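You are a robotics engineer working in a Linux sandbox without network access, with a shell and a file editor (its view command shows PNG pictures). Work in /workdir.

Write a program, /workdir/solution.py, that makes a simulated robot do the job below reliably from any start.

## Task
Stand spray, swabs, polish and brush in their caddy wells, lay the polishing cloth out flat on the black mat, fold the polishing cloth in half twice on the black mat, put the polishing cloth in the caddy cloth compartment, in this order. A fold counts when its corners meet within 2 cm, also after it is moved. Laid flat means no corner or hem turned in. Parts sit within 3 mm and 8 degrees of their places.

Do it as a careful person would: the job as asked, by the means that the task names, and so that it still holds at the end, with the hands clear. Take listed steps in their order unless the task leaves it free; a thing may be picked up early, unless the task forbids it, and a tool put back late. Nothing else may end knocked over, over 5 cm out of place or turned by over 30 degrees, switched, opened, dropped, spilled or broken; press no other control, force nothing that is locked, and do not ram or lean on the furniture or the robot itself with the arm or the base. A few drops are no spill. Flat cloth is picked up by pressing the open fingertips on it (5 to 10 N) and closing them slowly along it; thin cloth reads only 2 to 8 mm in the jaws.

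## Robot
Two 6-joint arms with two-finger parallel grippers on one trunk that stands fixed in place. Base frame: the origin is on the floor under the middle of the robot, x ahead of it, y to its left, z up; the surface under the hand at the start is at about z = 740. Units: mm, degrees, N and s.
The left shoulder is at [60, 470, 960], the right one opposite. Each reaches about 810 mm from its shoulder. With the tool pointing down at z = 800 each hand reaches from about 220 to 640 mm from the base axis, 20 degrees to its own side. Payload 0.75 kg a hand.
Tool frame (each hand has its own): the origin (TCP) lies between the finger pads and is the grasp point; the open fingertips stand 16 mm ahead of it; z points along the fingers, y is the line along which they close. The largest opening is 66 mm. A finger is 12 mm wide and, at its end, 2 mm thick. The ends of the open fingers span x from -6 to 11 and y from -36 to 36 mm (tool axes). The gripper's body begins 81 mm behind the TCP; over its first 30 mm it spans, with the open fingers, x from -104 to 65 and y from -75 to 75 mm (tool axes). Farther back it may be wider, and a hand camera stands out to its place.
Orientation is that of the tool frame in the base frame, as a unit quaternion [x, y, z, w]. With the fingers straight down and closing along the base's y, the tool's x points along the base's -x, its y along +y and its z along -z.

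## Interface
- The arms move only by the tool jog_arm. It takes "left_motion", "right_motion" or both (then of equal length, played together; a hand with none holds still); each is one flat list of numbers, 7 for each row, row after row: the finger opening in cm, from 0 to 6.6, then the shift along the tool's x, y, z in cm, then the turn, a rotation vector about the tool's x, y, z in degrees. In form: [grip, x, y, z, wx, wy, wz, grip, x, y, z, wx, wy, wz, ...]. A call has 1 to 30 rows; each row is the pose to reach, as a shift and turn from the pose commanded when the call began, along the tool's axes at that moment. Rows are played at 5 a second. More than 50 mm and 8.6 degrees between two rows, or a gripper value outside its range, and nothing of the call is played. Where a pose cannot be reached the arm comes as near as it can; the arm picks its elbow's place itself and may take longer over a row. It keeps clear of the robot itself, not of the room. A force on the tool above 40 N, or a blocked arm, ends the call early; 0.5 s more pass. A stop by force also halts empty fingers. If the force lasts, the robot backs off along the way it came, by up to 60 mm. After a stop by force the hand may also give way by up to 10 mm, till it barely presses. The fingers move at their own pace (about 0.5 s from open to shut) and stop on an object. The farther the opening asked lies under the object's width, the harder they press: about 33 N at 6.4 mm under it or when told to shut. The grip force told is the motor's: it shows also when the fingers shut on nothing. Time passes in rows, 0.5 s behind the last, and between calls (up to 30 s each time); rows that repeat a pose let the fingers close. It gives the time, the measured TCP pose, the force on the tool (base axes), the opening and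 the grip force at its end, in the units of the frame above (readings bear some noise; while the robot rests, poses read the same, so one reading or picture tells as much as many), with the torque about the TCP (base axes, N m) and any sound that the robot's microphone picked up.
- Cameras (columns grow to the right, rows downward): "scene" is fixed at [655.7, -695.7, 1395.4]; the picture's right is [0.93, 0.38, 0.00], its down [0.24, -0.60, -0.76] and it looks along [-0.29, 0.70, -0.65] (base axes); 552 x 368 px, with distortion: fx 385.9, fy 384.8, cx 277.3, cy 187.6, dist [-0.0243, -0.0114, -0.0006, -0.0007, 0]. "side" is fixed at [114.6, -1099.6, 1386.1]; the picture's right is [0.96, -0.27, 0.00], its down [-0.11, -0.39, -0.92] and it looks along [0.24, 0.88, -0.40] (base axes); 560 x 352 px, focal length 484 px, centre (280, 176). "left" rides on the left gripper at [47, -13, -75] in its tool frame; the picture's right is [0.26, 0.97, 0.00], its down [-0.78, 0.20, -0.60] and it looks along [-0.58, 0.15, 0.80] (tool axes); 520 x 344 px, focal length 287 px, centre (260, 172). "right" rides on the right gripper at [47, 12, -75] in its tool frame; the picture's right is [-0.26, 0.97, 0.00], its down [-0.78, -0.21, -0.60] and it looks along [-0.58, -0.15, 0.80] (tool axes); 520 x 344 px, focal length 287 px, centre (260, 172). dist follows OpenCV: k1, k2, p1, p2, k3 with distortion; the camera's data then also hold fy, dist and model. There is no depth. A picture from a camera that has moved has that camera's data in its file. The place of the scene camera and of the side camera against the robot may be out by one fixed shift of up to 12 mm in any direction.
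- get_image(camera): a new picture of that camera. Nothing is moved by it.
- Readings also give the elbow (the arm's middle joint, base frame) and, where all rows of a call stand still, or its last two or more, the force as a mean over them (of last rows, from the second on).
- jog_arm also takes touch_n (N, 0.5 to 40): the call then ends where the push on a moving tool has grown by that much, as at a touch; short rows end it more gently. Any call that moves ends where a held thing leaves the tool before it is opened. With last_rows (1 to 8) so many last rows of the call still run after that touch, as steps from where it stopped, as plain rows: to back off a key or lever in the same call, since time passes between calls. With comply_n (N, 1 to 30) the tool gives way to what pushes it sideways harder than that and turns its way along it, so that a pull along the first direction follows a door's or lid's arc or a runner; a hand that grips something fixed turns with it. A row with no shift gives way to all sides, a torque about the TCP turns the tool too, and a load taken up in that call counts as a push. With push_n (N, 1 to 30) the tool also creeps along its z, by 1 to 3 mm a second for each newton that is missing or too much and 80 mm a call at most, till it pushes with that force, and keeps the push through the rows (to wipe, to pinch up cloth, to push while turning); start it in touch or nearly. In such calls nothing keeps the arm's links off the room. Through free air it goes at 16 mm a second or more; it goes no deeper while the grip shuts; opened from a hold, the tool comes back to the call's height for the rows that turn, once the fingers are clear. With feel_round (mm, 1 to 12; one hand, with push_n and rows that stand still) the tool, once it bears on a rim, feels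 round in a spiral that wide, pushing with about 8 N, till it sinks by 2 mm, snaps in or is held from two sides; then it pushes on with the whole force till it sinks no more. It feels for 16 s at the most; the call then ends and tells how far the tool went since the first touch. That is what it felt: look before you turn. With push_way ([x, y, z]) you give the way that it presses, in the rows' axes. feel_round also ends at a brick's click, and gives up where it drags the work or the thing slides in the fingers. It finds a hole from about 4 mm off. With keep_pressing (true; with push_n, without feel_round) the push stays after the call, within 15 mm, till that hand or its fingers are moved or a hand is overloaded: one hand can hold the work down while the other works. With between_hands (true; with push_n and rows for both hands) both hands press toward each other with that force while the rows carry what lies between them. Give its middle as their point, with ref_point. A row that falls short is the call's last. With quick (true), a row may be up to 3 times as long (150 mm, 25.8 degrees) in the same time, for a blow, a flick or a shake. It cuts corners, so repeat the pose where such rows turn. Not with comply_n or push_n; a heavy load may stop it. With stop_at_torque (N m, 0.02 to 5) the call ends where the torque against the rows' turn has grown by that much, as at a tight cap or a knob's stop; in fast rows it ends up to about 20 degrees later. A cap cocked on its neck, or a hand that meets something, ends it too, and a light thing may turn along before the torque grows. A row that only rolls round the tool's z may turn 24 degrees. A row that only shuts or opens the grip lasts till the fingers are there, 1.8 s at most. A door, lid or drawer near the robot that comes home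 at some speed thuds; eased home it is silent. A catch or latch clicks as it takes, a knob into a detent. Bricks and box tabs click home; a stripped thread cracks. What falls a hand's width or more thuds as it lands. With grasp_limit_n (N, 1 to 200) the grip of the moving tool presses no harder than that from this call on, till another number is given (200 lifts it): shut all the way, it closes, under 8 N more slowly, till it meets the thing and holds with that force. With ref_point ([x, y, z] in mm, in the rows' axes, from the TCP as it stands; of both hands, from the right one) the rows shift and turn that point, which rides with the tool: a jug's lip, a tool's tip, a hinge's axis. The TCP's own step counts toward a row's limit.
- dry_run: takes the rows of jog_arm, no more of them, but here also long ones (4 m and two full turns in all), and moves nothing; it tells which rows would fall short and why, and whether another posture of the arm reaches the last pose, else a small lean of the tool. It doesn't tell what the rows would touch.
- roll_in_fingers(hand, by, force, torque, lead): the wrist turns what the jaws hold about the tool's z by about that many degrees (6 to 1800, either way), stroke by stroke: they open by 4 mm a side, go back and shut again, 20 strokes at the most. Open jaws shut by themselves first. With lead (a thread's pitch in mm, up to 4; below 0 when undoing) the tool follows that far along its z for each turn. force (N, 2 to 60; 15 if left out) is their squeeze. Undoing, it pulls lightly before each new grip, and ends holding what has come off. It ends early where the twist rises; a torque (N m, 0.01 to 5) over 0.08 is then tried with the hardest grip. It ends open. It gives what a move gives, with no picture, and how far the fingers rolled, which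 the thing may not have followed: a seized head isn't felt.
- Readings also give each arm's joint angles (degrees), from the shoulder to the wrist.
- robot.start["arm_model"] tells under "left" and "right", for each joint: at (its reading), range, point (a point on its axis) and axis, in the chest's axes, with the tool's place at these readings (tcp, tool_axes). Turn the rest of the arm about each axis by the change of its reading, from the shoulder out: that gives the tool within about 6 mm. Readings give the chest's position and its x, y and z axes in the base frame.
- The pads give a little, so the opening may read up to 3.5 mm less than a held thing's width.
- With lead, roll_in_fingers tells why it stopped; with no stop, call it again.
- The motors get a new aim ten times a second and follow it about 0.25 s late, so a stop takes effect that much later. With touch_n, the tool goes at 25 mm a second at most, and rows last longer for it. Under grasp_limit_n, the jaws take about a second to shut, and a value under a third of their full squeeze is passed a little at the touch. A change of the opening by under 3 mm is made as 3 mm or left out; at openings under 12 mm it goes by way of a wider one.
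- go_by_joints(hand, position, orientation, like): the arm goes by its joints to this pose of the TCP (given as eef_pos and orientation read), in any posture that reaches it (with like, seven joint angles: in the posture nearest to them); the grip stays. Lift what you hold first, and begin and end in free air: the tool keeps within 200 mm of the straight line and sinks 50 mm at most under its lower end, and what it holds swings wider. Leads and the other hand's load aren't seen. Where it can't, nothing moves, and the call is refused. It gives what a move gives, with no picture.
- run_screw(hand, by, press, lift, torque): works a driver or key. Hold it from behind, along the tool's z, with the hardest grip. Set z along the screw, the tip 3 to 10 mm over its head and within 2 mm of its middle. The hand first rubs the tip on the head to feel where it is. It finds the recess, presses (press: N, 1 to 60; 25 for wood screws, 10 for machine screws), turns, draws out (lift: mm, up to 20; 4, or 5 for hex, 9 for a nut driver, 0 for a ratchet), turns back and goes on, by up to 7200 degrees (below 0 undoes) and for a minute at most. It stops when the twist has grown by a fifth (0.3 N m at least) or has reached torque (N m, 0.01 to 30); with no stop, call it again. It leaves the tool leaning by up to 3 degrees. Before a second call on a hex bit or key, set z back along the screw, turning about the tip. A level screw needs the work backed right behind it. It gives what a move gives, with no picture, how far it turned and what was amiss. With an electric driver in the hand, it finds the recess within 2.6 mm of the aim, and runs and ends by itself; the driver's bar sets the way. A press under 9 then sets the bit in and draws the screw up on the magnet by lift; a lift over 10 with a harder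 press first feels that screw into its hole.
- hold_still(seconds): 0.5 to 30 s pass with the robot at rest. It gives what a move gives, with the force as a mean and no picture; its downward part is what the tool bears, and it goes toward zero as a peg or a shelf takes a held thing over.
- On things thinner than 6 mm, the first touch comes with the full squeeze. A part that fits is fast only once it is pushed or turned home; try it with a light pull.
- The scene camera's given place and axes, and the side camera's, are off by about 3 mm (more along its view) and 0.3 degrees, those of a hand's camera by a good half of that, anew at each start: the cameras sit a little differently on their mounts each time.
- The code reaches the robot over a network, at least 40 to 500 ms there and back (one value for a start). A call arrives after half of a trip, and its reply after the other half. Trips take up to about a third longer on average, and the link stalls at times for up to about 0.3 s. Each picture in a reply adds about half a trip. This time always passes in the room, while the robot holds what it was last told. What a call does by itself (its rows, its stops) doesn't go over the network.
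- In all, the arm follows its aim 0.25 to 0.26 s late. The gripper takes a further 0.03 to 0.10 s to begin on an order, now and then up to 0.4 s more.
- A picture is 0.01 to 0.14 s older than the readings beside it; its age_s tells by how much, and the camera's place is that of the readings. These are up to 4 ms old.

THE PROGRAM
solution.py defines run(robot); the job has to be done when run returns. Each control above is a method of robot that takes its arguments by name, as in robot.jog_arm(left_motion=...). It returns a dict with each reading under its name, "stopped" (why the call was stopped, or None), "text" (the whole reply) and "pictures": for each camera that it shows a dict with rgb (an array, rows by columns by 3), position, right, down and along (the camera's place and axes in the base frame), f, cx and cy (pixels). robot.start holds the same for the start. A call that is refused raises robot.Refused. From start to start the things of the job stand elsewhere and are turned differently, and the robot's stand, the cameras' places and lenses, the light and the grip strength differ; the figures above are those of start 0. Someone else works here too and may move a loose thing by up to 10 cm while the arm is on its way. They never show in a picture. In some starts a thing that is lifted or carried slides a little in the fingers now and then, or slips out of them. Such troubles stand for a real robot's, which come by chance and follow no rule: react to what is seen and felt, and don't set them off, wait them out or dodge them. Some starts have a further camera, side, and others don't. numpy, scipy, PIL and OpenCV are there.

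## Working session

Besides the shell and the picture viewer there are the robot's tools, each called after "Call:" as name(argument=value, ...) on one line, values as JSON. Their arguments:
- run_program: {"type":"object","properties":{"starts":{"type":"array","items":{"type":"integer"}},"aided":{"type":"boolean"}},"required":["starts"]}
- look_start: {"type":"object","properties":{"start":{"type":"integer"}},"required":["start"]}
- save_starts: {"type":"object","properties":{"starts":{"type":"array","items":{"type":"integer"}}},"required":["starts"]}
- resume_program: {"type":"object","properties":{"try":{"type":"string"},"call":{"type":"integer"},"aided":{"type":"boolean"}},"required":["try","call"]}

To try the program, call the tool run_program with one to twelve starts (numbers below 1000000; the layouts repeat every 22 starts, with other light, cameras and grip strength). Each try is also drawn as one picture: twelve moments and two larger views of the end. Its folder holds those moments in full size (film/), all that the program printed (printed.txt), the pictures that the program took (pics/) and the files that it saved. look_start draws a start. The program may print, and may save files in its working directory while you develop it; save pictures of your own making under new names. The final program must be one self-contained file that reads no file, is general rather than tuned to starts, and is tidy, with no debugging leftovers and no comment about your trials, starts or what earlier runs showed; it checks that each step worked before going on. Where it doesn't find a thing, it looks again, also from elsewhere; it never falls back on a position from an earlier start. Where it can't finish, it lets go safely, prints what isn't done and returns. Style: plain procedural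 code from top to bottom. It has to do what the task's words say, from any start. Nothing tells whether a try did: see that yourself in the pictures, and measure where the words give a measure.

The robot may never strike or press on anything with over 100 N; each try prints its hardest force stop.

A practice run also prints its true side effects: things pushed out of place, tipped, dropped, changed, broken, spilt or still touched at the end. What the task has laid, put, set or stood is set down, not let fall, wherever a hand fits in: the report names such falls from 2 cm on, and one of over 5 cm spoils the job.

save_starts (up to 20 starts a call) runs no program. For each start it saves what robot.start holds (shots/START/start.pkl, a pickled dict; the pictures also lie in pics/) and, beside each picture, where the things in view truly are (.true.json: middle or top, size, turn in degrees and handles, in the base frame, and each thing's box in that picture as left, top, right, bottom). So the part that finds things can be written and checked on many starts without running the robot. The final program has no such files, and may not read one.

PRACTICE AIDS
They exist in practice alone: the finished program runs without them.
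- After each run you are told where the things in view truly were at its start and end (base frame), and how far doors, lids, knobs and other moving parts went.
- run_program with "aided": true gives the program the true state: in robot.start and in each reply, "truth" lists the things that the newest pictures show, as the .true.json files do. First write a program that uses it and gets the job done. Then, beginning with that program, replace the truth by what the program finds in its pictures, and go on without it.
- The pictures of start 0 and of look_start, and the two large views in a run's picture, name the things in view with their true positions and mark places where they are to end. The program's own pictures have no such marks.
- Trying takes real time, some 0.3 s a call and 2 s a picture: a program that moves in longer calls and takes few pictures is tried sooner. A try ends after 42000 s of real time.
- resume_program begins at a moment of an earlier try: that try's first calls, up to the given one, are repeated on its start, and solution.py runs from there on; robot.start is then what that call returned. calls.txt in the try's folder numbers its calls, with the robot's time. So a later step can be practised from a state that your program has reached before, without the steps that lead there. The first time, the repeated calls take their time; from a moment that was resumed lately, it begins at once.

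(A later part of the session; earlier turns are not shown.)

```bash
cd /workdir && cat src/c_see.py src/c_hands.py
```

```text
# ---------------------------------------------------------------- seeing the cloth

SIDE = 298.0
CELL = 1.5


def cloth_colour(view):
    """How much each pixel looks like the light blue cloth, also where the blue is overexposed."""
    r, g, b = np.moveaxis(view.rgb / view.light[..., None], -1, 0)
    glare = ramp(view.raw[..., 2] * 1.0, 235, 250) * ramp(view.raw[..., 1] * 1.0 - view.raw[..., 0], 10, 25)
    return np.maximum(ramp(b - r, 0.12, 0.42) * ramp(b - g, -0.05, 0.05) * ramp(g - r, 0.03, 0.13), glare)


def cloth_layers(views, xy, z):
    """For each view, how cloth-coloured these points look; nan where it does not see them."""
    layers = []
    for view in views:
        pixels = project(view, at(xy, z))
        layers.append(np.where(sample(view.free, pixels) > 0.99, sample(cloth_colour(view), pixels), np.nan))
    return np.array(layers)


def map_cloth(views, z=TABLE + 2):
    """The anticlockwise outline, in steps of 1 mm, of what all views show as cloth at this height, or None."""
    grid = table_grid(frame("mat")[:2] + [20, 60], (380, 440), CELL)
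    shown = (np.nan_to_num(np.fmin.reduce(cloth_layers(views, grid, z))) > 0.5).astype(np.uint8)
    for operation, size in ((cv2.MORPH_OPEN, 3), (cv2.MORPH_CLOSE, 5)):
        shown = cv2.morphologyEx(shown, operation, np.ones((size, size), np.uint8))
    contours = cv2.findContours(shown, cv2.RETR_EXTERNAL, cv2.CHAIN_APPROX_NONE)[0]
    contour = max(contours, key=cv2.contourArea, default=None)
    if contour is None or cv2.contourArea(contour) * CELL ** 2 < 3000:
        return None
    edge = gaussian_filter1d(grid[contour[:, 0, 1], contour[:, 0, 0]], 1.2, axis=0, mode="wrap")
    if cv2.contourArea(edge.astype(np.float32), True) < 0:
        edge = edge[::-1]
    length = np.r_[0, np.cumsum(norm(np.diff(edge, axis=0)))]
    edge = np.stack([np.interp(np.arange(length[-1]), length, column) for column in edge.T], -1)
    inward = unit(np.roll(edge, -2, 0) - np.roll(edge, 2, 0))[:, ::-1] * [-1, 1]
    edge -= CELL / 2 * inward
    moments = cv2.moments(edge.astype(np.float32))
    unseen = np.isnan(cloth_layers(views, edge - 5 * inward, z)).all(0)
    return SimpleNamespace(views=views, edge=edge, inward=inward, unseen=edge[unseen], share=moments["m00"] / SIDE ** 2,
                           middle=np.array([moments["m10"], moments["m01"]]) / moments["m00"])


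def see_cloth():
    """Maps the cloth with both hands' cameras, and looks again where its outline leaves their sight."""
    cloth = map_cloth([snap("scene")])
    guess, spread, views = cloth.middle if cloth else frame("mat")[:2], 70.0, []
    for _ in range(3):
        for hand in HANDS:
            across = direction(heading(guess - SHOULDER[hand][:2]) + np.pi / 2)
            for shift in (-spread, spread):
                views.append(calibrate(snap_at(hand, at(guess + shift * across, TABLE), 400, row=0.05)))
            park(hand)
        cloth = map_cloth(views)
        if cloth and len(cloth.unseen) < 8:
            break
        guess, spread = (cloth.unseen.mean(0), spread) if cloth else (frame("mat")[:2], 2 * spread)
    return cloth


def sight_shift(view, cloth, point, radius):
    """How far the outline round a point lies from where it was mapped; None if it is no longer there."""
    near = norm(cloth.edge - point) < radius
    lines = cloth.edge[near, None] + cloth.inward[near, None] * np.arange(-11.75, 12, 0.5)[:, None]
    profiles = cloth_layers([view], lines, TABLE + 2)[0]
    seen = np.isfinite(profiles).all(1)
    found = seen & (profiles[:, :3].mean(1) < 0.3) & (profiles[:, -3:].mean(1) > 0.7)
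    dbg("sight_shift", view.name, near.sum(), seen.sum(), found.sum())
    if found.sum() < 0.3 * seen.sum():
        return None
    normals, depths = cloth.inward[near][found], 12 - 0.5 * (profiles[found] > 0.5).sum(1)
    return np.linalg.solve(normals.T @ normals + 8 * np.eye(2), normals.T @ depths)


def fit_line(points):
    """A point on the line through these points, and its direction from the first to the last."""
    middle = points.mean(0)
    along = np.linalg.svd(points - middle, full_matrices=False)[2][0]
    return middle, along * np.sign(along @ (points[-1] - points[0]))


def crossing(first, second):
    (a, u), (b, v) = first, second
    return a + u * np.linalg.lstsq(np.c_[u, -v], b - a, rcond=None)[0][0]


def fit_box(cloth, way):
    """The outline as a four-sided figure, seen along about the heading way.

    Gives the least rectangle's yaw, depth and width; the corners (near right, far right, far left, near left),
    the outline's tips next to them, how far these fall short and the distance from each tip to the next;
    and the depth of the outline's deepest hollow.
    """
    middle, _, angle = cv2.minAreaRect(cloth.edge.astype(np.float32))
    yaw = way + wrap(4 * (np.radians(angle) - way)) / 4
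    local = to_frame(np.r_[middle, yaw], cloth.edge)
    half = np.abs(local).max(0)
    nearest = np.c_[half + local, half - local].argmin(1)
    lines = []
    for side in range(4):
        points = cloth.edge[nearest == side]
        kept = points if len(points) > 20 else cloth.edge
        for _ in range(4):
            a, u = fit_line(kept)
            off = np.abs((kept - a) @ [u[1], -u[0]])
            kept = kept[off <= np.percentile(off, 88)]
        lines.append((a, u))
    corners = np.array([crossing(lines[side], lines[(side + 1) % 4]) for side in range(4)])
    tips = cloth.edge[(cloth.edge @ direction(yaw + np.radians([-135, -45, 45, 135]))).argmax(0)]
    hull = cv2.convexHull(cloth.edge.astype(np.float32))
    return SimpleNamespace(yaw=yaw, depth=2 * half[0], width=2 * half[1], corners=corners, tips=tips,
                           dents=norm(cloth.edge[:, None] - corners).min(0), sides=norm(np.roll(tips, -1, 0) - tips),
                           hollow=max(cv2.pointPolygonTest(hull, tuple(point), True) for point in cloth.edge[::3]))


def find_corners(cloth):
    """The points of the outline, each with how much it looks like one of the cloth's own corners lying flat."""
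    edge, count = cloth.edge, len(cloth.edge)
    ahead, behind = unit(np.roll(edge, -18, 0) - edge), unit(edge - np.roll(edge, 18, 0))
    bend = np.arctan2(behind[:, 0] * ahead[:, 1] - behind[:, 1] * ahead[:, 0], (ahead * behind).sum(1))
    disc = table_grid((0, 0), (12, 12), 1.0).reshape(-1, 2)
    disc = disc[norm(disc) < 12]
    corners = []
    for i in np.flatnonzero((bend > 0.45) & (bend == maximum_filter1d(bend, 31, mode="wrap"))):
        lines = [fit_line(edge[(i + sign * np.arange(5, 26)) % count]) for sign in (1, -1)]
        point = crossing(*lines) if norm(crossing(*lines) - edge[i]) < 10 else edge[i]
        angle, bisector = np.arccos(np.clip(lines[0][1] @ lines[1][1], -1, 1)), unit(lines[0][1] + lines[1][1])
        inside = unit(disc) @ bisector > np.cos(angle / 2)
        wrong = np.abs(cloth_layers(cloth.views, point + disc, TABLE + 2) - inside).mean(1)
        wrong = wrong[np.isfinite(wrong)].mean() if np.isfinite(wrong).any() else 0.2
        quality = 1 / (1 + ((angle - np.pi / 2) / 0.35) ** 2) / (1 + (wrong / 0.1) ** 3)
        corners.append(SimpleNamespace(index=i, point=point, bisector=heading(bisector), quality=quality))
    return corners


# ---------------------------------------------------------------- handling cloth
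# A grip is the place of the fingertips on the table with the tool's yaw and lean: (xy, yaw, lean).

# balls that enclose a hand: middle in the tool's frame, and radius
HAND_BALLS = np.array([(-80, 0, -112, 30), (0, -40, -95, 34), (0, 40, -95, 34), (45, 0, -85, 20),
                       (0, 0, -150, 45), (0, 0, -200, 45), (0, 0, -40, 26)], float)
PLATFORM_FRONT, PLATFORM_TOP = 173.0, 848.0
PRESS_DRIFT = 3.5
SIGN = {"left": 1, "right": -1}


def hand_gap(first, second):
    """The free room between two hands at these poses."""
    a, b = (p + HAND_BALLS[:, :3] @ axes.T for p, axes in (first, second))
    return (norm(a[:, None] - b) - HAND_BALLS[:, 3] - HAND_BALLS[:, 3:]).min()


def tip_pose(grip, height=0.0):
    """The tool pose whose lowest fingertip edge is this high over the grip's place."""
    xy, yaw, lean = grip
    axes = tool_axes(yaw, lean)
    return at(xy, TABLE + height) - TIP * axes[:, 2] - np.interp(lean, [-0.15, 0.15], [-6, 9]) * axes[:, 0], axes


def clear_of_room(p, axes):
    """The hand keeps off the robot's platform, and its body stays higher than the caddy."""
    x, _, z = (p + HAND_BALLS[:-1, :3] @ axes.T - HAND_BALLS[:-1, 3:]).T
    return ((x > PLATFORM_FRONT) | (z > PLATFORM_TOP)).all() and z.min() > CADDY_TOP + 12


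def grip_options(hand, xy, yaws, turn=0.0, end=None):
    """The grips at a place that the hand reaches and can then turn on its way to end, each with a cost."""
    outward = heading(xy - SHOULDER[hand][:2])
    later = outward if end is None else heading(end - SHOULDER[hand][:2])
    options = []
    for yaw in outward + wrap(np.asarray(yaws) - outward):
        twist = max(abs(yaw - outward), abs(yaw + turn - later))
        for lean in np.radians(np.arange(-28, 41, 4)) if twist < 2.4 else []:
            poses = [tip_pose((xy, yaw, lean), height) for height in (0, 50)]
            if all(reachable(hand, *goal) for goal in poses) and clear_of_room(*poses[0]):
                options.append((abs(lean) + lean ** 2 + 0.05 * twist ** 2, (xy, yaw, lean)))
    return sorted(options, key=lambda option: option[0])


def best_grips(options, room=17.0):
    """The cheapest grips of one or two hands that leave this room between them, or None."""
    for choice in sorted(product(*options.values()), key=lambda choice: sum(cost for cost, _ in choice)):
        grips = {hand: grip for hand, (_, grip) in zip(options, choice)}
        poses = [tip_pose(grip) for grip in grips.values()]
        read = [as_read(hand, *goal) for hand, goal in zip(grips, poses)]
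        if len(grips) == 1 or min(hand_gap(*poses), hand_gap(*read)) > room:
            return grips
    return None


def tipped(axes, way, angle):
    """Tips the fingers towards the heading way."""
    return rot(angle * np.array([np.sin(way), -np.cos(way), 0])) @ axes


def air_pose(hand, grip, height, way=None, roll=0.0):
    """Holds the fingertips over a grip's place, tipped towards the heading way by roll, or as reach demands."""
    p, axes = tip_pose(grip, height)
    tip, outward = p + TIP * axes[:, 2], heading(p - SHOULDER[hand])
    way = outward if way is None else way
    tips = (tipped(tipped(axes, way, np.clip(angle, -0.6, 0.6)), outward, max(abs(angle) - 0.6, 0))
            for angle in sorted(np.arange(-1.48, 1.5, 0.04), key=lambda angle: abs(angle - roll)))
    axes = next((option for option in tips if reachable(hand, tip - TIP * option[:, 2], option)), axes)
    return tip - TIP * axes[:, 2], axes


def shifted(grips, shift):
    return {hand: (xy + shift, yaw, lean) for hand, (xy, yaw, lean) in grips.items()}


def between(first, last, share):
    """Grips part of the way from first to last; the line between two hands turns rather than shortens."""
    middles = [np.mean([grip[0] for grip in grips.values()], 0) for grips in (first, last)]
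    grips = {}
    for hand in first:
        a, b = first[hand][0] - middles[0], last[hand][0] - middles[1]
        arm = direction(heading(a) + share * wrap(heading(b) - heading(a))) * (norm(a) + share * (norm(b) - norm(a)))
        grips[hand] = (middles[0] + share * (middles[1] - middles[0]) + arm,
                       *(u + share * (v - u) for u, v in zip(first[hand][1:], last[hand][1:])))
    return grips


def lower(goals, slope=UP):
    """Takes the hands down a slope to their (position, axes) while working off the sideways error."""
    drop = max(pose(hand)[0][2] - goal[0][2] for hand, goal in goals.items())
    for height in np.linspace(drop, 0, int(max(drop, 0) / 7) + 2)[1:]:
        for hand in goals:
            rebase(hand, 0.7, 0.4)
        move({hand: [(p + height * slope, axes)] for hand, (p, axes) in goals.items()}, 45 * norm(slope))


def press(hand, force):
    """Presses the fingertips down; they stay pressed until the hand is moved."""
    play({hand: [(*aim(hand), S.opening[hand])] * 10}, push_n=force,
         push_way=[float(v) for v in -S.command[hand][1][2]])


def work_fingers(hands, opening, force, anchor=np.zeros(3)):
    """Slowly takes the pressing fingertips to an opening; the finger on the side of anchor stays where it is."""
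    for _ in range(3):
        count = int(max(abs(grip_width(hand) - opening) for hand in hands) / 4.5) + 2
        rows = {hand: [(aim(hand)[0] + anchor * (grip_width(hand) - width) / 2, aim(hand)[1], width)
                       for width in [*np.linspace(grip_width(hand), opening, count)[1:], opening]] for hand in hands}
        if not play(rows, **({"push_n": force} if force else {})):
            break


def hover(cloth, grips, opening, radius):
    """Brings the fingertips over their places, after a look at the outline within a radius of each.

    Returns the poses just above the cloth, or None if it is no longer there.
    """
    move({hand: [air_pose(hand, grip, 170), air_pose(hand, grip, 115)] for hand, grip in grips.items()},
         openings={hand: opening for hand in grips})
    shifts = {hand: sight_shift(look(hand), cloth, grip[0], radius) for hand, grip in grips.items()}
    dbg("shifts", shifts)
    if any(shift is None for shift in shifts.values()):
        return None
    goals = {hand: tip_pose((xy + shifts[hand] - PRESS_DRIFT * unit(xy - SHOULDER[hand][:2]), yaw, lean), 6)
             for hand, (xy, yaw, lean) in grips.items()}
    move({hand: [(p + 35 * UP, axes)] for hand, (p, axes) in goals.items()})
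    return goals


def touch_down(goals, force):
    lower(goals)
    for hand in goals if force else []:
        press(hand, force)
    dbg("pressed", {hand: (pose(hand)[0] - goals[hand][0], S.opening[hand] and snap(hand) and "") for hand in goals})


def rise(goals, height, speed=40.0):
    """Lifts pressing hands off the table, to this height above their (position, axes)."""
    move({hand: [(aim(hand)[0] + height * UP, aim(hand)[1])] for hand in goals}, speed)
    for hand in goals:
        rebase(hand, 0.8, 0.3)
    move({hand: [(p + height * UP, axes)] for hand, (p, axes) in goals.items()}, speed)


def pinch(cloth, grips, opening, radius, force=7.0, thickest=5.0, anchor=np.zeros(3)):
    """Presses the open fingertips on the cloth and closes them along it; tells whether every hand holds it."""
    goals = hover(cloth, grips, opening, radius)
    if not goals:
        return False
    touch_down(goals, force)
    work_fingers(grips, 0.0, force, anchor)
    goals = {hand: (p + anchor * opening / 2, axes) for hand, (p, axes) in goals.items()}
    if max(map(grip_width, grips)) > thickest:
        dbg("thick", [grip_width(hand) for hand in grips])
        play({hand: [(*aim(hand), 0.0)] * 10 for hand in grips})
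    dbg("shut", [grip_width(hand) for hand in grips])
    if not all(0.7 < grip_width(hand) < thickest for hand in grips):
        work_fingers(grips, opening + 4, force)
    rise(goals, 28)
    dbg("pinched", [grip_width(hand) for hand in grips])
    return all(0.7 < grip_width(hand) < thickest for hand in grips)


def carry(stations, way, speed):
    """Takes the holding hands through stations of (grips, height, roll towards the heading way)."""
    move({hand: [air_pose(hand, grips[hand], height, way, roll) for grips, height, roll in stations]
          for hand in stations[0][0]}, speed)
    for hand in stations[0][0]:
        rebase(hand, 0.5, 0.3)


def drag_lay(grips, ends, way, path, roll=0.35):
    """Lifts pinched cloth till it hangs, and lays it out behind the hands as they come back against the heading way.

    The path holds their distances from the ends, and their heights.
    """
    reach, top = path[0]
    above = shifted(ends, min(reach, 210) * direction(way))
    carry([(grips, top / 2, 0), (grips, top, 0)], way, 90)
    carry([(between(grips, above, share), top, 0) for share in (0.25, 0.5, 0.75, 1)], way, 90)
    for index, (distance, height) in enumerate(path):
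        distance = next((d for d in range(distance, distance - 60, -10) if all(
            reachable(hand, *air_pose(hand, grip, height, way)) for hand, grip in shifted(ends, d * direction(way)).items())), distance)
        carry([(shifted(ends, distance * direction(way)), height, roll * index / (len(path) - 1))], way, 80)
        if index == 0:
            S.reading = S.robot.hold_still(seconds=1)
        if index in (0, len(path) - 1): dbg("hang" if index == 0 else "lay", [grip_width(hand) for hand in grips], mism(way))


def let_go(ends, way, height=7.0, roll=0.35):
    """Lowers the pinched cloth, opens the fingers and draws them back."""
    goals = {hand: air_pose(hand, grip, height, way, roll) for hand, grip in ends.items()}
    lower(goals)
    work_fingers(ends, 24.0, 0)
    backs = {hand: 30 * axes[:, 2] * reachable(hand, p - 20 * axes[:, 2], axes) for hand, (p, axes) in goals.items()}
    move({hand: [(at(p - backs[hand], p[2] + 42), axes)] for hand, (p, axes) in goals.items()}, 60)


def smooth_out(ends, inward):
    """Sets a pinched hem down and spreads it out.

    The fingertips land moving towards the heading inward, so that the hem stays behind instead of turning under.
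    """
    inward = at(direction(inward), 0)
    goals = {hand: tip_pose(grip, 5.0) for hand, grip in shifted(ends, V["sweep"] * inward[:2]).items()}
    lower(goals, UP - V["sweep"] / 22 * inward)
    work_fingers(ends, 16.0, 0)
    for hand in ends:
        press(hand, 6.0)
    dbg("down", mism())
    work_fingers(ends, 56.0, 6.0, V["anchor"] * inward)
    rise({hand: (p - 20 * V["anchor"] * inward, axes) for hand, (p, axes) in goals.items()}, 50, 80)
```

```bash
cd /workdir && cat src/d_cloth.py dev/common.py dev/e14.py dev/tail.py
```

```text
# ---------------------------------------------------------------- spreading the cloth

# distance from the end and height of the hands while they lay down what hangs from them
SPREAD_PATH = ((360, 285), (265, 230), (75, 45), (0, 28))
FOLD_PATH = ((205, 160), (145, 125), (35, 25), (0, 18))
HEM, INSET, ALONG_HEM = 7.0, 24.0, 10.0
ASKEW = 0.52
UPPER_LEAD = 6.0


def on_mat(x, y):
    """The place x behind the nearest line of the mat on which the hands work, and y left of its middle."""
    return from_frame(frame("mat"), (max(20 - MAT_HALF[0], 242 - frame("mat")[0]) + x, y))


def best_y(room):
    """How far left of the mat's middle both hands work best, within the room that the cloth leaves."""
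    return np.clip(-40 - frame("mat")[1], -room, room)


def lies_on_mat(cloth):
    return (np.abs(to_frame(frame("mat"), cloth.edge)) < MAT_HALF + 4).all()


def hem_end(corner, sign):
    """A corner as the end of the hem that leaves it anticlockwise (1) or clockwise (-1).

    Gives the point, and the headings along that hem and across it.
    """
    return corner.point, corner.bisector - sign * np.pi / 4, corner.bisector + sign * np.pi / 4


def pinch_place(point, along, across):
    """Where to pinch beside the end of a hem, and the yaws that close across the hem."""
    return point + ALONG_HEM * direction(along) + INSET * direction(across), [along, along + np.pi]


def pull(cloth, corner, end):
    """Draws a corner over the mat to the place end; tells whether a hand could reach it."""
    for hand, sign in product(("right", "left"), (1, -1)):
        goal = end - unit(end - SHOULDER[hand][:2]) * max(norm(end - SHOULDER[hand][:2]) - 565, 0)
        turn = np.clip(0.7 * wrap(frame("mat")[2] - 0.9 - corner.bisector), -0.8, 0.8)
        grips = best_grips({hand: grip_options(hand, *pinch_place(*hem_end(corner, sign)), turn, goal)})
        if grips:
            if pinch(cloth, grips, 35.0, 45, thickest=9):
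                ends = {hand: (goal, grips[hand][1] + turn, 0.0)}
                carry([(between(grips, ends, share), 25, 0) for share in (0.3, 0.6, 1)], None, 100)
                smooth_out(ends, hem_end(corner, sign)[2] + turn)
            return True
    return False


def spread(cloth, hold):
    """Lifts the cloth at two places and lays it out on the mat; tells whether the hands could reach them.

    A hem that faces the robot stays on its side. Otherwise the hands go away from the robot, so that the
    corners that hang lowest come to lie where they are best reached.
    """
    yaw = frame("mat")[2] + (0 if hold.facing else 0.15)
    middle = on_mat(25, best_y(28)) if hold.facing else on_mat(max(275, 545 - on_mat(0, 0)[0]), best_y(20) + 20)
    for hands in (HANDS,) if hold.facing else (HANDS[::-1], HANDS):
        places, options, turns, corners = dict(zip(hands, hold.places)), {}, {}, {}
        if abs(wrap(heading(places["left"][0] - places["right"][0]) - np.pi / 2)) > 1.75:
            continue
        for hand in HANDS:
            point, along, across = places[hand]
            corners[hand] = middle + SIGN[hand] * hold.length / 2 * direction(yaw + np.pi / 2)
            turns[hand] = wrap(yaw - SIGN[hand] * np.pi / 2 - along)
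            options[hand] = grip_options(hand, *pinch_place(point, along, across), turns[hand], corners[hand])
            options[hand] += [(cost + 0.4, grip) for cost, grip in
                              grip_options(hand, *pinch_place(point, across, along), turns[hand], corners[hand])
                              if not hold.facing]
        grips = best_grips(options)
        if grips:
            S.held = [grip[0] for grip in grips.values()]
            if pinch(cloth, grips, 35.0, 45, thickest=9):
                ends = {hand: (from_frame(np.r_[corners[hand], turns[hand]], xy - places[hand][0]), start + turns[hand], 0)
                        for hand, (xy, start, _) in grips.items()}
                level = best_grips({hand: grip_options(hand, xy, [end]) for hand, (xy, end, _) in ends.items()})
                drag_lay(grips, level or ends, yaw if hold.facing else yaw + np.pi, SPREAD_PATH, 0.0)
                if level:
                    smooth_out(level, yaw if hold.facing else yaw + np.pi)
                else:
                    let_go(ends, yaw, roll=0.0)
                S.held = list(corners.values())
            return True
    return False


def find_holds(cloth, corners):
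    """Pairs of places at which two hands might lift the cloth, each with its promise of laying it flat.

    Best are both ends of a hem, then a corner and a place along its hem, then any two tips far apart.
    """
    holds, count = [], len(cloth.edge)
    for a, b in permutations(corners, 2):
        arc, chord, places = (b.index - a.index) % count, norm(a.point - b.point), [hem_end(a, 1), hem_end(b, -1)]
        hem = np.exp(-((arc - SIDE + 8) / 40) ** 2) * ramp(chord, 200, 245) * ramp(chord, SIDE + 20, SIDE + 8)
        holds += [(weight * hem * a.quality * b.quality, places, SIDE - 3, facing)
                  for facing, weight in ((True, 1.6), (False, 0.6))]
        if arc < count / 2 and chord > 180:
            holds.append((0.02 * (chord / SIDE) ** 2 * (0.5 + a.quality + b.quality), places, min(chord - 15, 345), False))
    for corner, sign, arc in product(corners, (1, -1), range(280, 160, -22)):
        run = cloth.edge[(corner.index + sign * np.arange(arc)) % count]
        along = heading(run[-30] - run[-1])
        place = (run[-1], along, along - sign * np.pi / 2)
        innermost = pinch_place(*place)[0] + 16 * direction(place[2])
        if cv2.pointPolygonTest(cloth.edge.astype(np.float32), tuple(innermost), True) > 4:
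            score = 0.25 * corner.quality * (arc / 280) ** 2 * ramp(norm(run[-1] - run[0]) / arc, 0.88, 0.97)
            holds.append((score, [hem_end(corner, sign), place][::sign], arc, False))
    return [SimpleNamespace(score=score, places=places, length=length, facing=facing)
            for score, places, length, facing in sorted(holds, key=lambda hold: -hold[0]) if score > 0.001]


def open_up(cloth, history, dice):
    """Takes one step with a cloth that does not lie flat; returns its name.

    The places that were held last count for less, as they did not lead to a flat cloth.
    """
    corners = find_corners(cloth)
    for corner in corners:
        fresh = min([ramp(norm(corner.point - xy), 40, 100) for xy in S.held], default=1)
        corner.quality = (corner.quality + 0.05) * (0.3 + 0.7 * fresh) * dice.uniform(0.8, 1)
    corners.sort(key=lambda corner: -corner.quality)
    S.held = []
    dbg("corners", [(c.point, round(c.quality, 2), true_corner(c.point)) for c in corners if c.quality > 0.1 or true_corner(c.point)])
    for corner in [] if history else corners:
        end = on_mat(55, min(to_frame(frame("mat"), corner.point)[1] + 140, 120))
        if corner.quality > 0.1 and unit(cloth.middle - corner.point)[0] > 0.65 and pull(cloth, corner, end):
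            return "pull"
    for rank, hold in enumerate(find_holds(cloth, corners)):
        labels = [true_corner(place[0]) for place in hold.places]
        if spread(cloth, hold):
            dbg("hold", rank, hold.score, int(hold.length), labels)
            return "spread" if hold.facing else "turn"
    if any(pull(cloth, corner, on_mat(100, 0) + 0.3 * (corner.point - cloth.middle)) for corner in corners):
        return "pull"
    raise Unfinished("the cloth lies out of reach")


def draw_flat(cloth, box):
    """Draws the cloth away by its far corners, which unrolls the near hem; tells whether there was room for it."""
    _, right, left, _ = box.corners
    along = unit(left - right)
    away = np.array([along[1], -along[0]])
    depth, side = to_frame(np.r_[(left + right) / 2, heading(away)], cloth.edge).T
    near = (depth < -SIDE / 2) & (cloth.inward @ away > 0.6)
    distance = np.clip(2 * (SIDE + depth[near].max()) + 20, 40, 110) if near.any() else 110
    x, y = to_frame(frame("mat"), (left + right) / 2)
    x = min(x + distance, MAT_HALF[0] - 70)
    distance = x - to_frame(frame("mat"), (left + right) / 2)[0]
    y += np.clip(best_y(28) - y, -distance / 3, distance / 3)
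    yaw = heading(away) + np.clip(wrap(frame("mat")[2] - heading(away)), -distance / 600, distance / 600)
    goal, now = np.r_[from_frame(frame("mat"), (x, y)), yaw], np.r_[(left + right) / 2, heading(away)]
    grips, shifts = {}, {}
    for hand, back in product(HANDS, range(110, 10, -8)):
        place = np.array([-back, SIGN[hand] * (norm(left - right) / 2 - 14)])
        start, end = from_frame(now, place), from_frame(goal, place + [0, SIGN[hand] * (SIDE - norm(left - right)) / 2])
        options = grip_options(hand, end, [heading(end - SHOULDER[hand][:2])])
        if options and options[0][1][2] < 0.65 and reachable(hand, *tip_pose((start, *options[0][1][1:]))):
            grips[hand], shifts[hand] = (start, *options[0][1][1:]), end - start
    dbg("draw_flat", distance, {hand: (to_frame(now, grips[hand][0]), shifts[hand]) for hand in grips})
    if distance < 25 or len(grips) < 2:
        return False
    goals = hover(cloth, grips, 0.0, 60)
    if goals:
        touch_down(goals, 4.0)
        move({hand: [(aim(hand)[0] + at(shifts[hand], 0), aim(hand)[1])] for hand in HANDS}, 30)
        rise({hand: (p + at(shifts[hand], 0), axes) for hand, (p, axes) in goals.items()}, 28, 20)
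        S.held = [xy + distance * away for xy in S.held]
    return True


def iron(cloth, box):
    """Presses on the ends of the shorter diagonal and draws them apart, which takes out the creases between them."""
    right = norm(box.tips[:2] - box.tips[2:]).argmin()
    out = unit(box.tips[right + 2] - box.tips[right])
    places = {"left": box.tips[right + 2] - 10 * out, "right": box.tips[right] + 10 * out}
    grips = best_grips({hand: [(cost, (xy, *grip[1:])) for cost, grip in
                               grip_options(hand, xy + 20 * SIGN[hand] * out, [heading(xy - SHOULDER[hand][:2])])]
                        for hand, xy in places.items()})
    goals = grips and hover(cloth, grips, 0.0, 60)
    if goals:
        touch_down(goals, 8.0)
        shifts = {hand: SIGN[hand] * 22 * at(out, 0) for hand in HANDS}
        move({hand: [(aim(hand)[0] + shifts[hand], aim(hand)[1])] for hand in HANDS}, 12)
        S.reading = S.robot.hold_still(seconds=2)
        dbg("ironed", right, mism())
        rise({hand: (p + shifts[hand], axes) for hand, (p, axes) in goals.items()}, 28, 20)
    return bool(grips)


def is_flat(cloth, box, slack):
    """No corner or hem is turned in, and no side falls short by more than slack."""
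    return (cloth.share > 0.94 and box.hollow < 10 and box.dents.max() < 12 and box.sides.min() > SIDE - slack
            and lies_on_mat(cloth))


def flatten(cloth, box, history):
    """Takes one step with a cloth that lies nearly flat; returns its name, or None if none is of use."""
    recent = history[max([k for k, step in enumerate(history) if step not in ("draw", "iron")], default=0):]
    far_side_whole = box.sides[1] > SIDE - 28 and box.dents[1:3].max() < 12
    near_side_whole = box.sides[::2].min() > SIDE - 18 and max(box.hollow, *box.dents[::3]) < 9 and lies_on_mat(cloth)
    if cloth.share > 0.8 and far_side_whole and not near_side_whole and recent.count("draw") < 2:
        if draw_flat(cloth, box):
            return "draw"
    taut = norm(box.tips[:2] - box.tips[2:]).min() > SIDE * np.sqrt(2) - V["taut"] and box.sides.min() > SIDE - 14
    if cloth.share > 0.92 and box.dents.max() < 14 and not taut and recent.count("iron") < 2 and iron(cloth, box):
        return "iron"
    return None


# ---------------------------------------------------------------- folding and stowing the cloth

def line_grips(line, insets, end, across_end):
    """Grips at the ends of a fold's line (left end first), and the same grips with the line's middle at end."""
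    across = heading(line[0] - line[1])
    turn = wrap(across_end - across)
    places = {hand: xy - SIGN[hand] * inset * direction(across) for hand, xy, inset in zip(HANDS, line, insets)}
    span = norm(places["left"] - places["right"])
    ends = {hand: end + SIGN[hand] * span / 2 * direction(across_end) for hand in HANDS}
    grips = best_grips({hand: grip_options(hand, places[hand], [across, across + np.pi], turn, ends[hand])
                        for hand in HANDS}, 24.0)
    return grips, grips and {hand: (ends[hand], yaw + turn, lean * (hand == "left"))
                             for hand, (_, yaw, lean) in grips.items()}


def fold_first(cloth, box):
    """The spine is laid askew, so that both hands reach the ends of the next fold's line."""
    near_right, far_right, far_left, near_left = box.corners
    way = frame("mat")[2] - ASKEW
    creased = np.sign(np.mean([(xy - cloth.middle) @ direction(box.yaw) for xy in S.held] or [0]))
    line = [(near + far) / 2 + (UPPER_LEAD + creased * 0.35 * np.clip(300 - side, 0, 16)) * unit(far - near)
            for near, far, side in ((near_left, far_left, box.sides[2]), (near_right, far_right, box.sides[0]))]
    dbg("line", creased, box.sides)
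    end = on_mat(150, best_y(18)) - SIDE / 4 * direction(way)
    grips, ends = line_grips(line, (HEM, HEM), end, way + np.pi / 2)
    if grips and pinch(cloth, grips, 34.0, 170):
        drag_lay(grips, ends, way, FOLD_PATH, V["roll1"])
        let_go(ends, way, roll=V["roll1"])
        S.held = [grip[0] for grip in ends.values()]
    return bool(grips)


def fold_second(cloth, box):
    """The left hand lifts the spine first: that makes the lower layer follow the right hand's pinch."""
    near_right, far_right, far_left, near_left = box.corners
    spine, hem = ((a + b) / 2 + UPPER_LEAD * unit(b - a) for a, b in ((near_left, near_right), (far_left, far_right)))
    way = frame("mat")[2] + np.pi + ASKEW
    end = on_mat(185, np.clip(-30 - frame("mat")[1], -60, 100))
    grips, ends = line_grips([spine, hem], (HEM, V["inset"]), end, way - np.pi / 2)
    if not grips:
        return False
    if V["two"] == "lift":
        goals = hover(cloth, grips, 34.0, 170)
        if not goals:
            return True
        left, right = ({hand: goals[hand]} for hand in HANDS)
        set_grip("right", 58.0, 2)
        touch_down(right, 3.0)
        touch_down(left, 6.0)
        work_fingers(left, 0.0, 6.0)
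        xy, yaw, lean = grips["left"]
        rise({"left": tip_pose((xy + 10 * unit(hem - spine), yaw, lean + 0.12), 6)}, 50)
        work_fingers(right, 0.0, 3.0)
        dbg("shut", [grip_width(hand) for hand in HANDS])
        rise(goals, 50)
    else:
        pinch(cloth, grips, V["two"], 170, 5.0, 12)
    dbg("half", [grip_width(hand) for hand in HANDS], snap("right") and "", mism())
    drag_lay(grips, ends, way, FOLD_PATH, V["roll2"])
    let_go(ends, way, roll=V["roll2"])
    S.held = [grip[0] for grip in ends.values()]
    return True


def trail(points, towards):
    """The headings that a cloth takes up while it is drawn along these points."""
    headings = [towards]
    for step in np.diff(points, axis=0):
        headings.append(headings[-1] + norm(step) / 140 * np.sin(heading(step) - headings[-1]))
    return np.array(headings)


def stow(cloth, box):
    """Takes the folded cloth by its closed corner and draws it over the wall into the compartment."""
    closed, _, loose, _ = box.corners
    towards, final = heading(closed - loose), frame("caddy")[2] + np.pi / 4
    inner, force, height = 30.0, 4.0, 42.0
    opening, inward = inner + 10, -direction(towards)
    xy = closed + (inner - opening / 2) * inward
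    start = closed + inner * inward
    end = from_frame(frame("caddy"), COMPARTMENT + [78, 84] - 0.5 * inner)
    routes = []
    for x, y in product(range(-110, -20, 10), range(-140, -20, 20)):
        via = from_frame(frame("caddy"), (x, y))
        points = np.r_[np.linspace(start, via, 9), np.linspace(via, end, 9)[1:]]
        headings = trail(points, towards)
        routes.append((300 * abs(headings[-1] - final) + norm(via - start) + norm(end - via), points, headings))
    _, points, headings = min(routes, key=lambda route: route[0])
    dbg("route", to_frame(frame("caddy"), points[[0, 8, 16]]).ravel(), np.degrees(headings[[0, 8, 16]] - final))
    grips = best_grips({"left": grip_options("left", xy, [towards - np.pi / 2], final - towards, end)})
    if grips and pinch(cloth, grips, opening, 100, force, 9, at(inward, 0)):
        _, yaw, lean = grips["left"]
        ends = {"left": (end, yaw + final - towards, 0.0)}
        carry([({"left": (point, yaw + now - towards, lean * max(1 - k / 6, 0))}, height, 0.4 * ramp(k, 8, 13))
               for k, (point, now) in enumerate(zip(points, headings))], final, 60)
        dbg("lay", grip_width("left"), mism())
        let_go(ends, final, 16, 0.4)
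    return bool(grips)


def fold_and_stow_cloth():
    """Looks at the cloth, takes the step that its shape calls for, and looks again."""
    folds, history, dice, S.held = 0, [], np.random.default_rng(0), []
    for _ in range(V["steps"]):
        park(*HANDS)
        cloth = see_cloth()
        if not cloth:
            raise Unfinished("the cloth was not found")
        box = fit_box(cloth, frame("mat")[2] + (0 if not folds or cloth.share > 0.8 else -ASKEW if cloth.share > 0.4 else np.pi + ASKEW))
        report(history, cloth, box); checkpoint(str(len(history)), history=history, folds=folds)
        if history[-1:] == ["stow"] and not lies_on_mat(cloth):
            return
        if V.get("stop") and V["stop"](history, cloth, box):
            return
        if step := flatten(cloth, box, history):
            folds = 0
        elif is_flat(cloth, box, 19) and fold_first(cloth, box):
            folds, step = 1, "fold1"
        elif folds and 0.44 < cloth.share < 0.56 and box.depth < 158 and 280 < box.width < 318 and fold_second(cloth, box):
            folds, step = 2, "fold2"
        elif folds == 2 and cloth.share < 0.29 and box.dents.max() < 20 and stow(cloth, box):
            step = "stow"
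        else:
            folds, step = 0, open_up(cloth, history, dice)
        history.append(step)
    raise Unfinished("the cloth is not folded and stowed")


import os
START=int(os.getcwd().split('start')[-1].split('_')[0]) if 'start' in os.getcwd() else 0
V={}
def mism(way=None):
    snap('scene'); t=truth('polishing')
    if not t: return ''
    c=np.array(t['own_corners']); d=lambda i,j:int(norm(c[i]-c[j]))
    out='D%d,%d,%d,%d,%d,%d top%d'%(d(0,3),d(1,2),d(0,1),d(3,2),d(0,2),d(1,3),t['top_z']-740)
    if way is not None:
        l=np.c_[to_frame(np.r_[c[:,:2].mean(0),way],c),c[:,2]-740]; out+=' '+''.join('(%d,%d,%d)'%tuple(np.round(p)) for p in l)
    return out
def true_corner(p,r=25):
    t=truth('polishing')
    if not t: return ''
    d=norm(np.array(t['own_corners'])[:,:2]-p); return 'c%d:%d'%(d.argmin(),d.min()) if d.min()<r else ''
def report(history,cloth,box):
    I=lambda v:','.join('%d'%round(x) for x in v); m=mism(box.yaw if cloth.share<0.56 and history[-1:] and history[-1][:4] in('fold','stow') else None); t=truth('polishing')
    dbg('SEE',(history or ['-'])[-1],'s%.2f'%cloth.share,'%dx%d'%(box.depth,box.width),'S'+I(box.sides),'d'+I(box.dents),'h%d'%box.hollow,'o%.2f'%t['lies_open'] if t else '',m,'|',np.degrees(box.yaw),to_frame(frame('mat'),cloth.middle),tcloth())
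STARTS=[1,2,3,4,6,7,8,9,10,11,13,17]
def variant(k):
    V.update(steps=9,taut=12,roll1=0.6,roll2=0.5,two=["lift",58.0,34.0,58.0,"lift",58.0,34.0,58.0,"lift",58.0,34.0,"lift"][k],inset=11.0,sweep=14,anchor=k%2)
    V['stop']=lambda h,c,b: h[-1:]==['fold2'] and not (c.share<0.29 and b.dents.max()<20)
    dbg('variant',{k:V[k] for k in ('two','anchor')})
def run(robot):
    begin(robot); variant(STARTS.index(START))
    park(*HANDS); find_mat(); find_caddy(); snap('scene')
    near={n:truth(TRUE[n]) and (np.abs(to_frame(frame('mat'),truth(TRUE[n])['centre']))<MAT_HALF+45).all() for n in BOTTLES}
    for n in BOTTLES:
        if near[n]: stand_bottle(n)
    fold_and_stow_cloth()

# ================= development harness
import pickle as _pickle, traceback as _tb, time as _time
np.set_printoptions(precision=1, suppress=True, linewidth=220)
_LOG = []; _OUT = []
def dbg(*a):
    s = f"[{len(_LOG)} t{S.reading['time_s']:.0f}] " + " ".join(f"{x:.2f}" if isinstance(x, (float, np.floating)) else str(x) for x in a)
    _OUT.append(s)
    if getattr(S, 'echo', False): print(s)
def truth(name):
    for t in getattr(S, 'truth', []):
        if t['name'].startswith(name): return t
def tcloth():
    t = truth('polishing')
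    return (np.array(t['own_corners']).astype(int).tolist(), t['lies_open'], t['top_z']) if t else None
TRUE = {'spray': 'spray', 'swabs': 'swab', 'polish': 'polish b', 'brush': 'lens'}
def checkpoint(name, **extra):
    dbg('CHECKPOINT', name); _pickle.dump(({k: v for k, v in vars(S).items() if k not in ('robot', 'views')}, extra), open(f'cp_{name}.pkl', 'wb'))
def restore(robot, path):
    st, extra = _pickle.load(open('/workdir/runs/' + path, 'rb')); vars(S).update(st); S.robot = robot; return extra
class _Proxy:
    def __init__(self, robot):
        self._r = robot; self.start = robot.start; self.Refused = robot.Refused
        S.truth = robot.start.get('truth', [])
    def __getattr__(self, name):
        def call(**kw):
            r = getattr(self._r, name)(**kw)
            if 'truth' in r: S.truth = r['truth']
            slim = dict(r); slim['pictures'] = {k: {a: b for a, b in p.items() if a != 'rgb'} for k, p in r.get('pictures', {}).items()}
            if name != 'dry_run':
                _LOG.append((name, kw, slim))
                extra = [l for l in r.get('text', '').split('\n') if l and not l.startswith(('left_', 'right_', 'chest', 'time_s', 'taken', 'stops so far', 'stopped in', 'left joints', 'right joints'))]
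                if extra or r.get('stopped'): dbg('   REPLY', r.get('stopped'), extra)
            return r
        return call
_run = run
def run(robot):
    t0 = _time.time()
    try: _run(_Proxy(robot))
    except Exception:
        _OUT.append(_tb.format_exc()); print(_tb.format_exc()[-60:])
    finally:
        _OUT.append(f'real {_time.time() - t0:.0f}')
        _pickle.dump((robot.start, _LOG, {k: v for k, v in vars(S).items() if k not in ('robot', 'views')}), open('log.pkl', 'wb')); open('dbg.txt', 'w').write('\n'.join(_OUT) + '\n')
```

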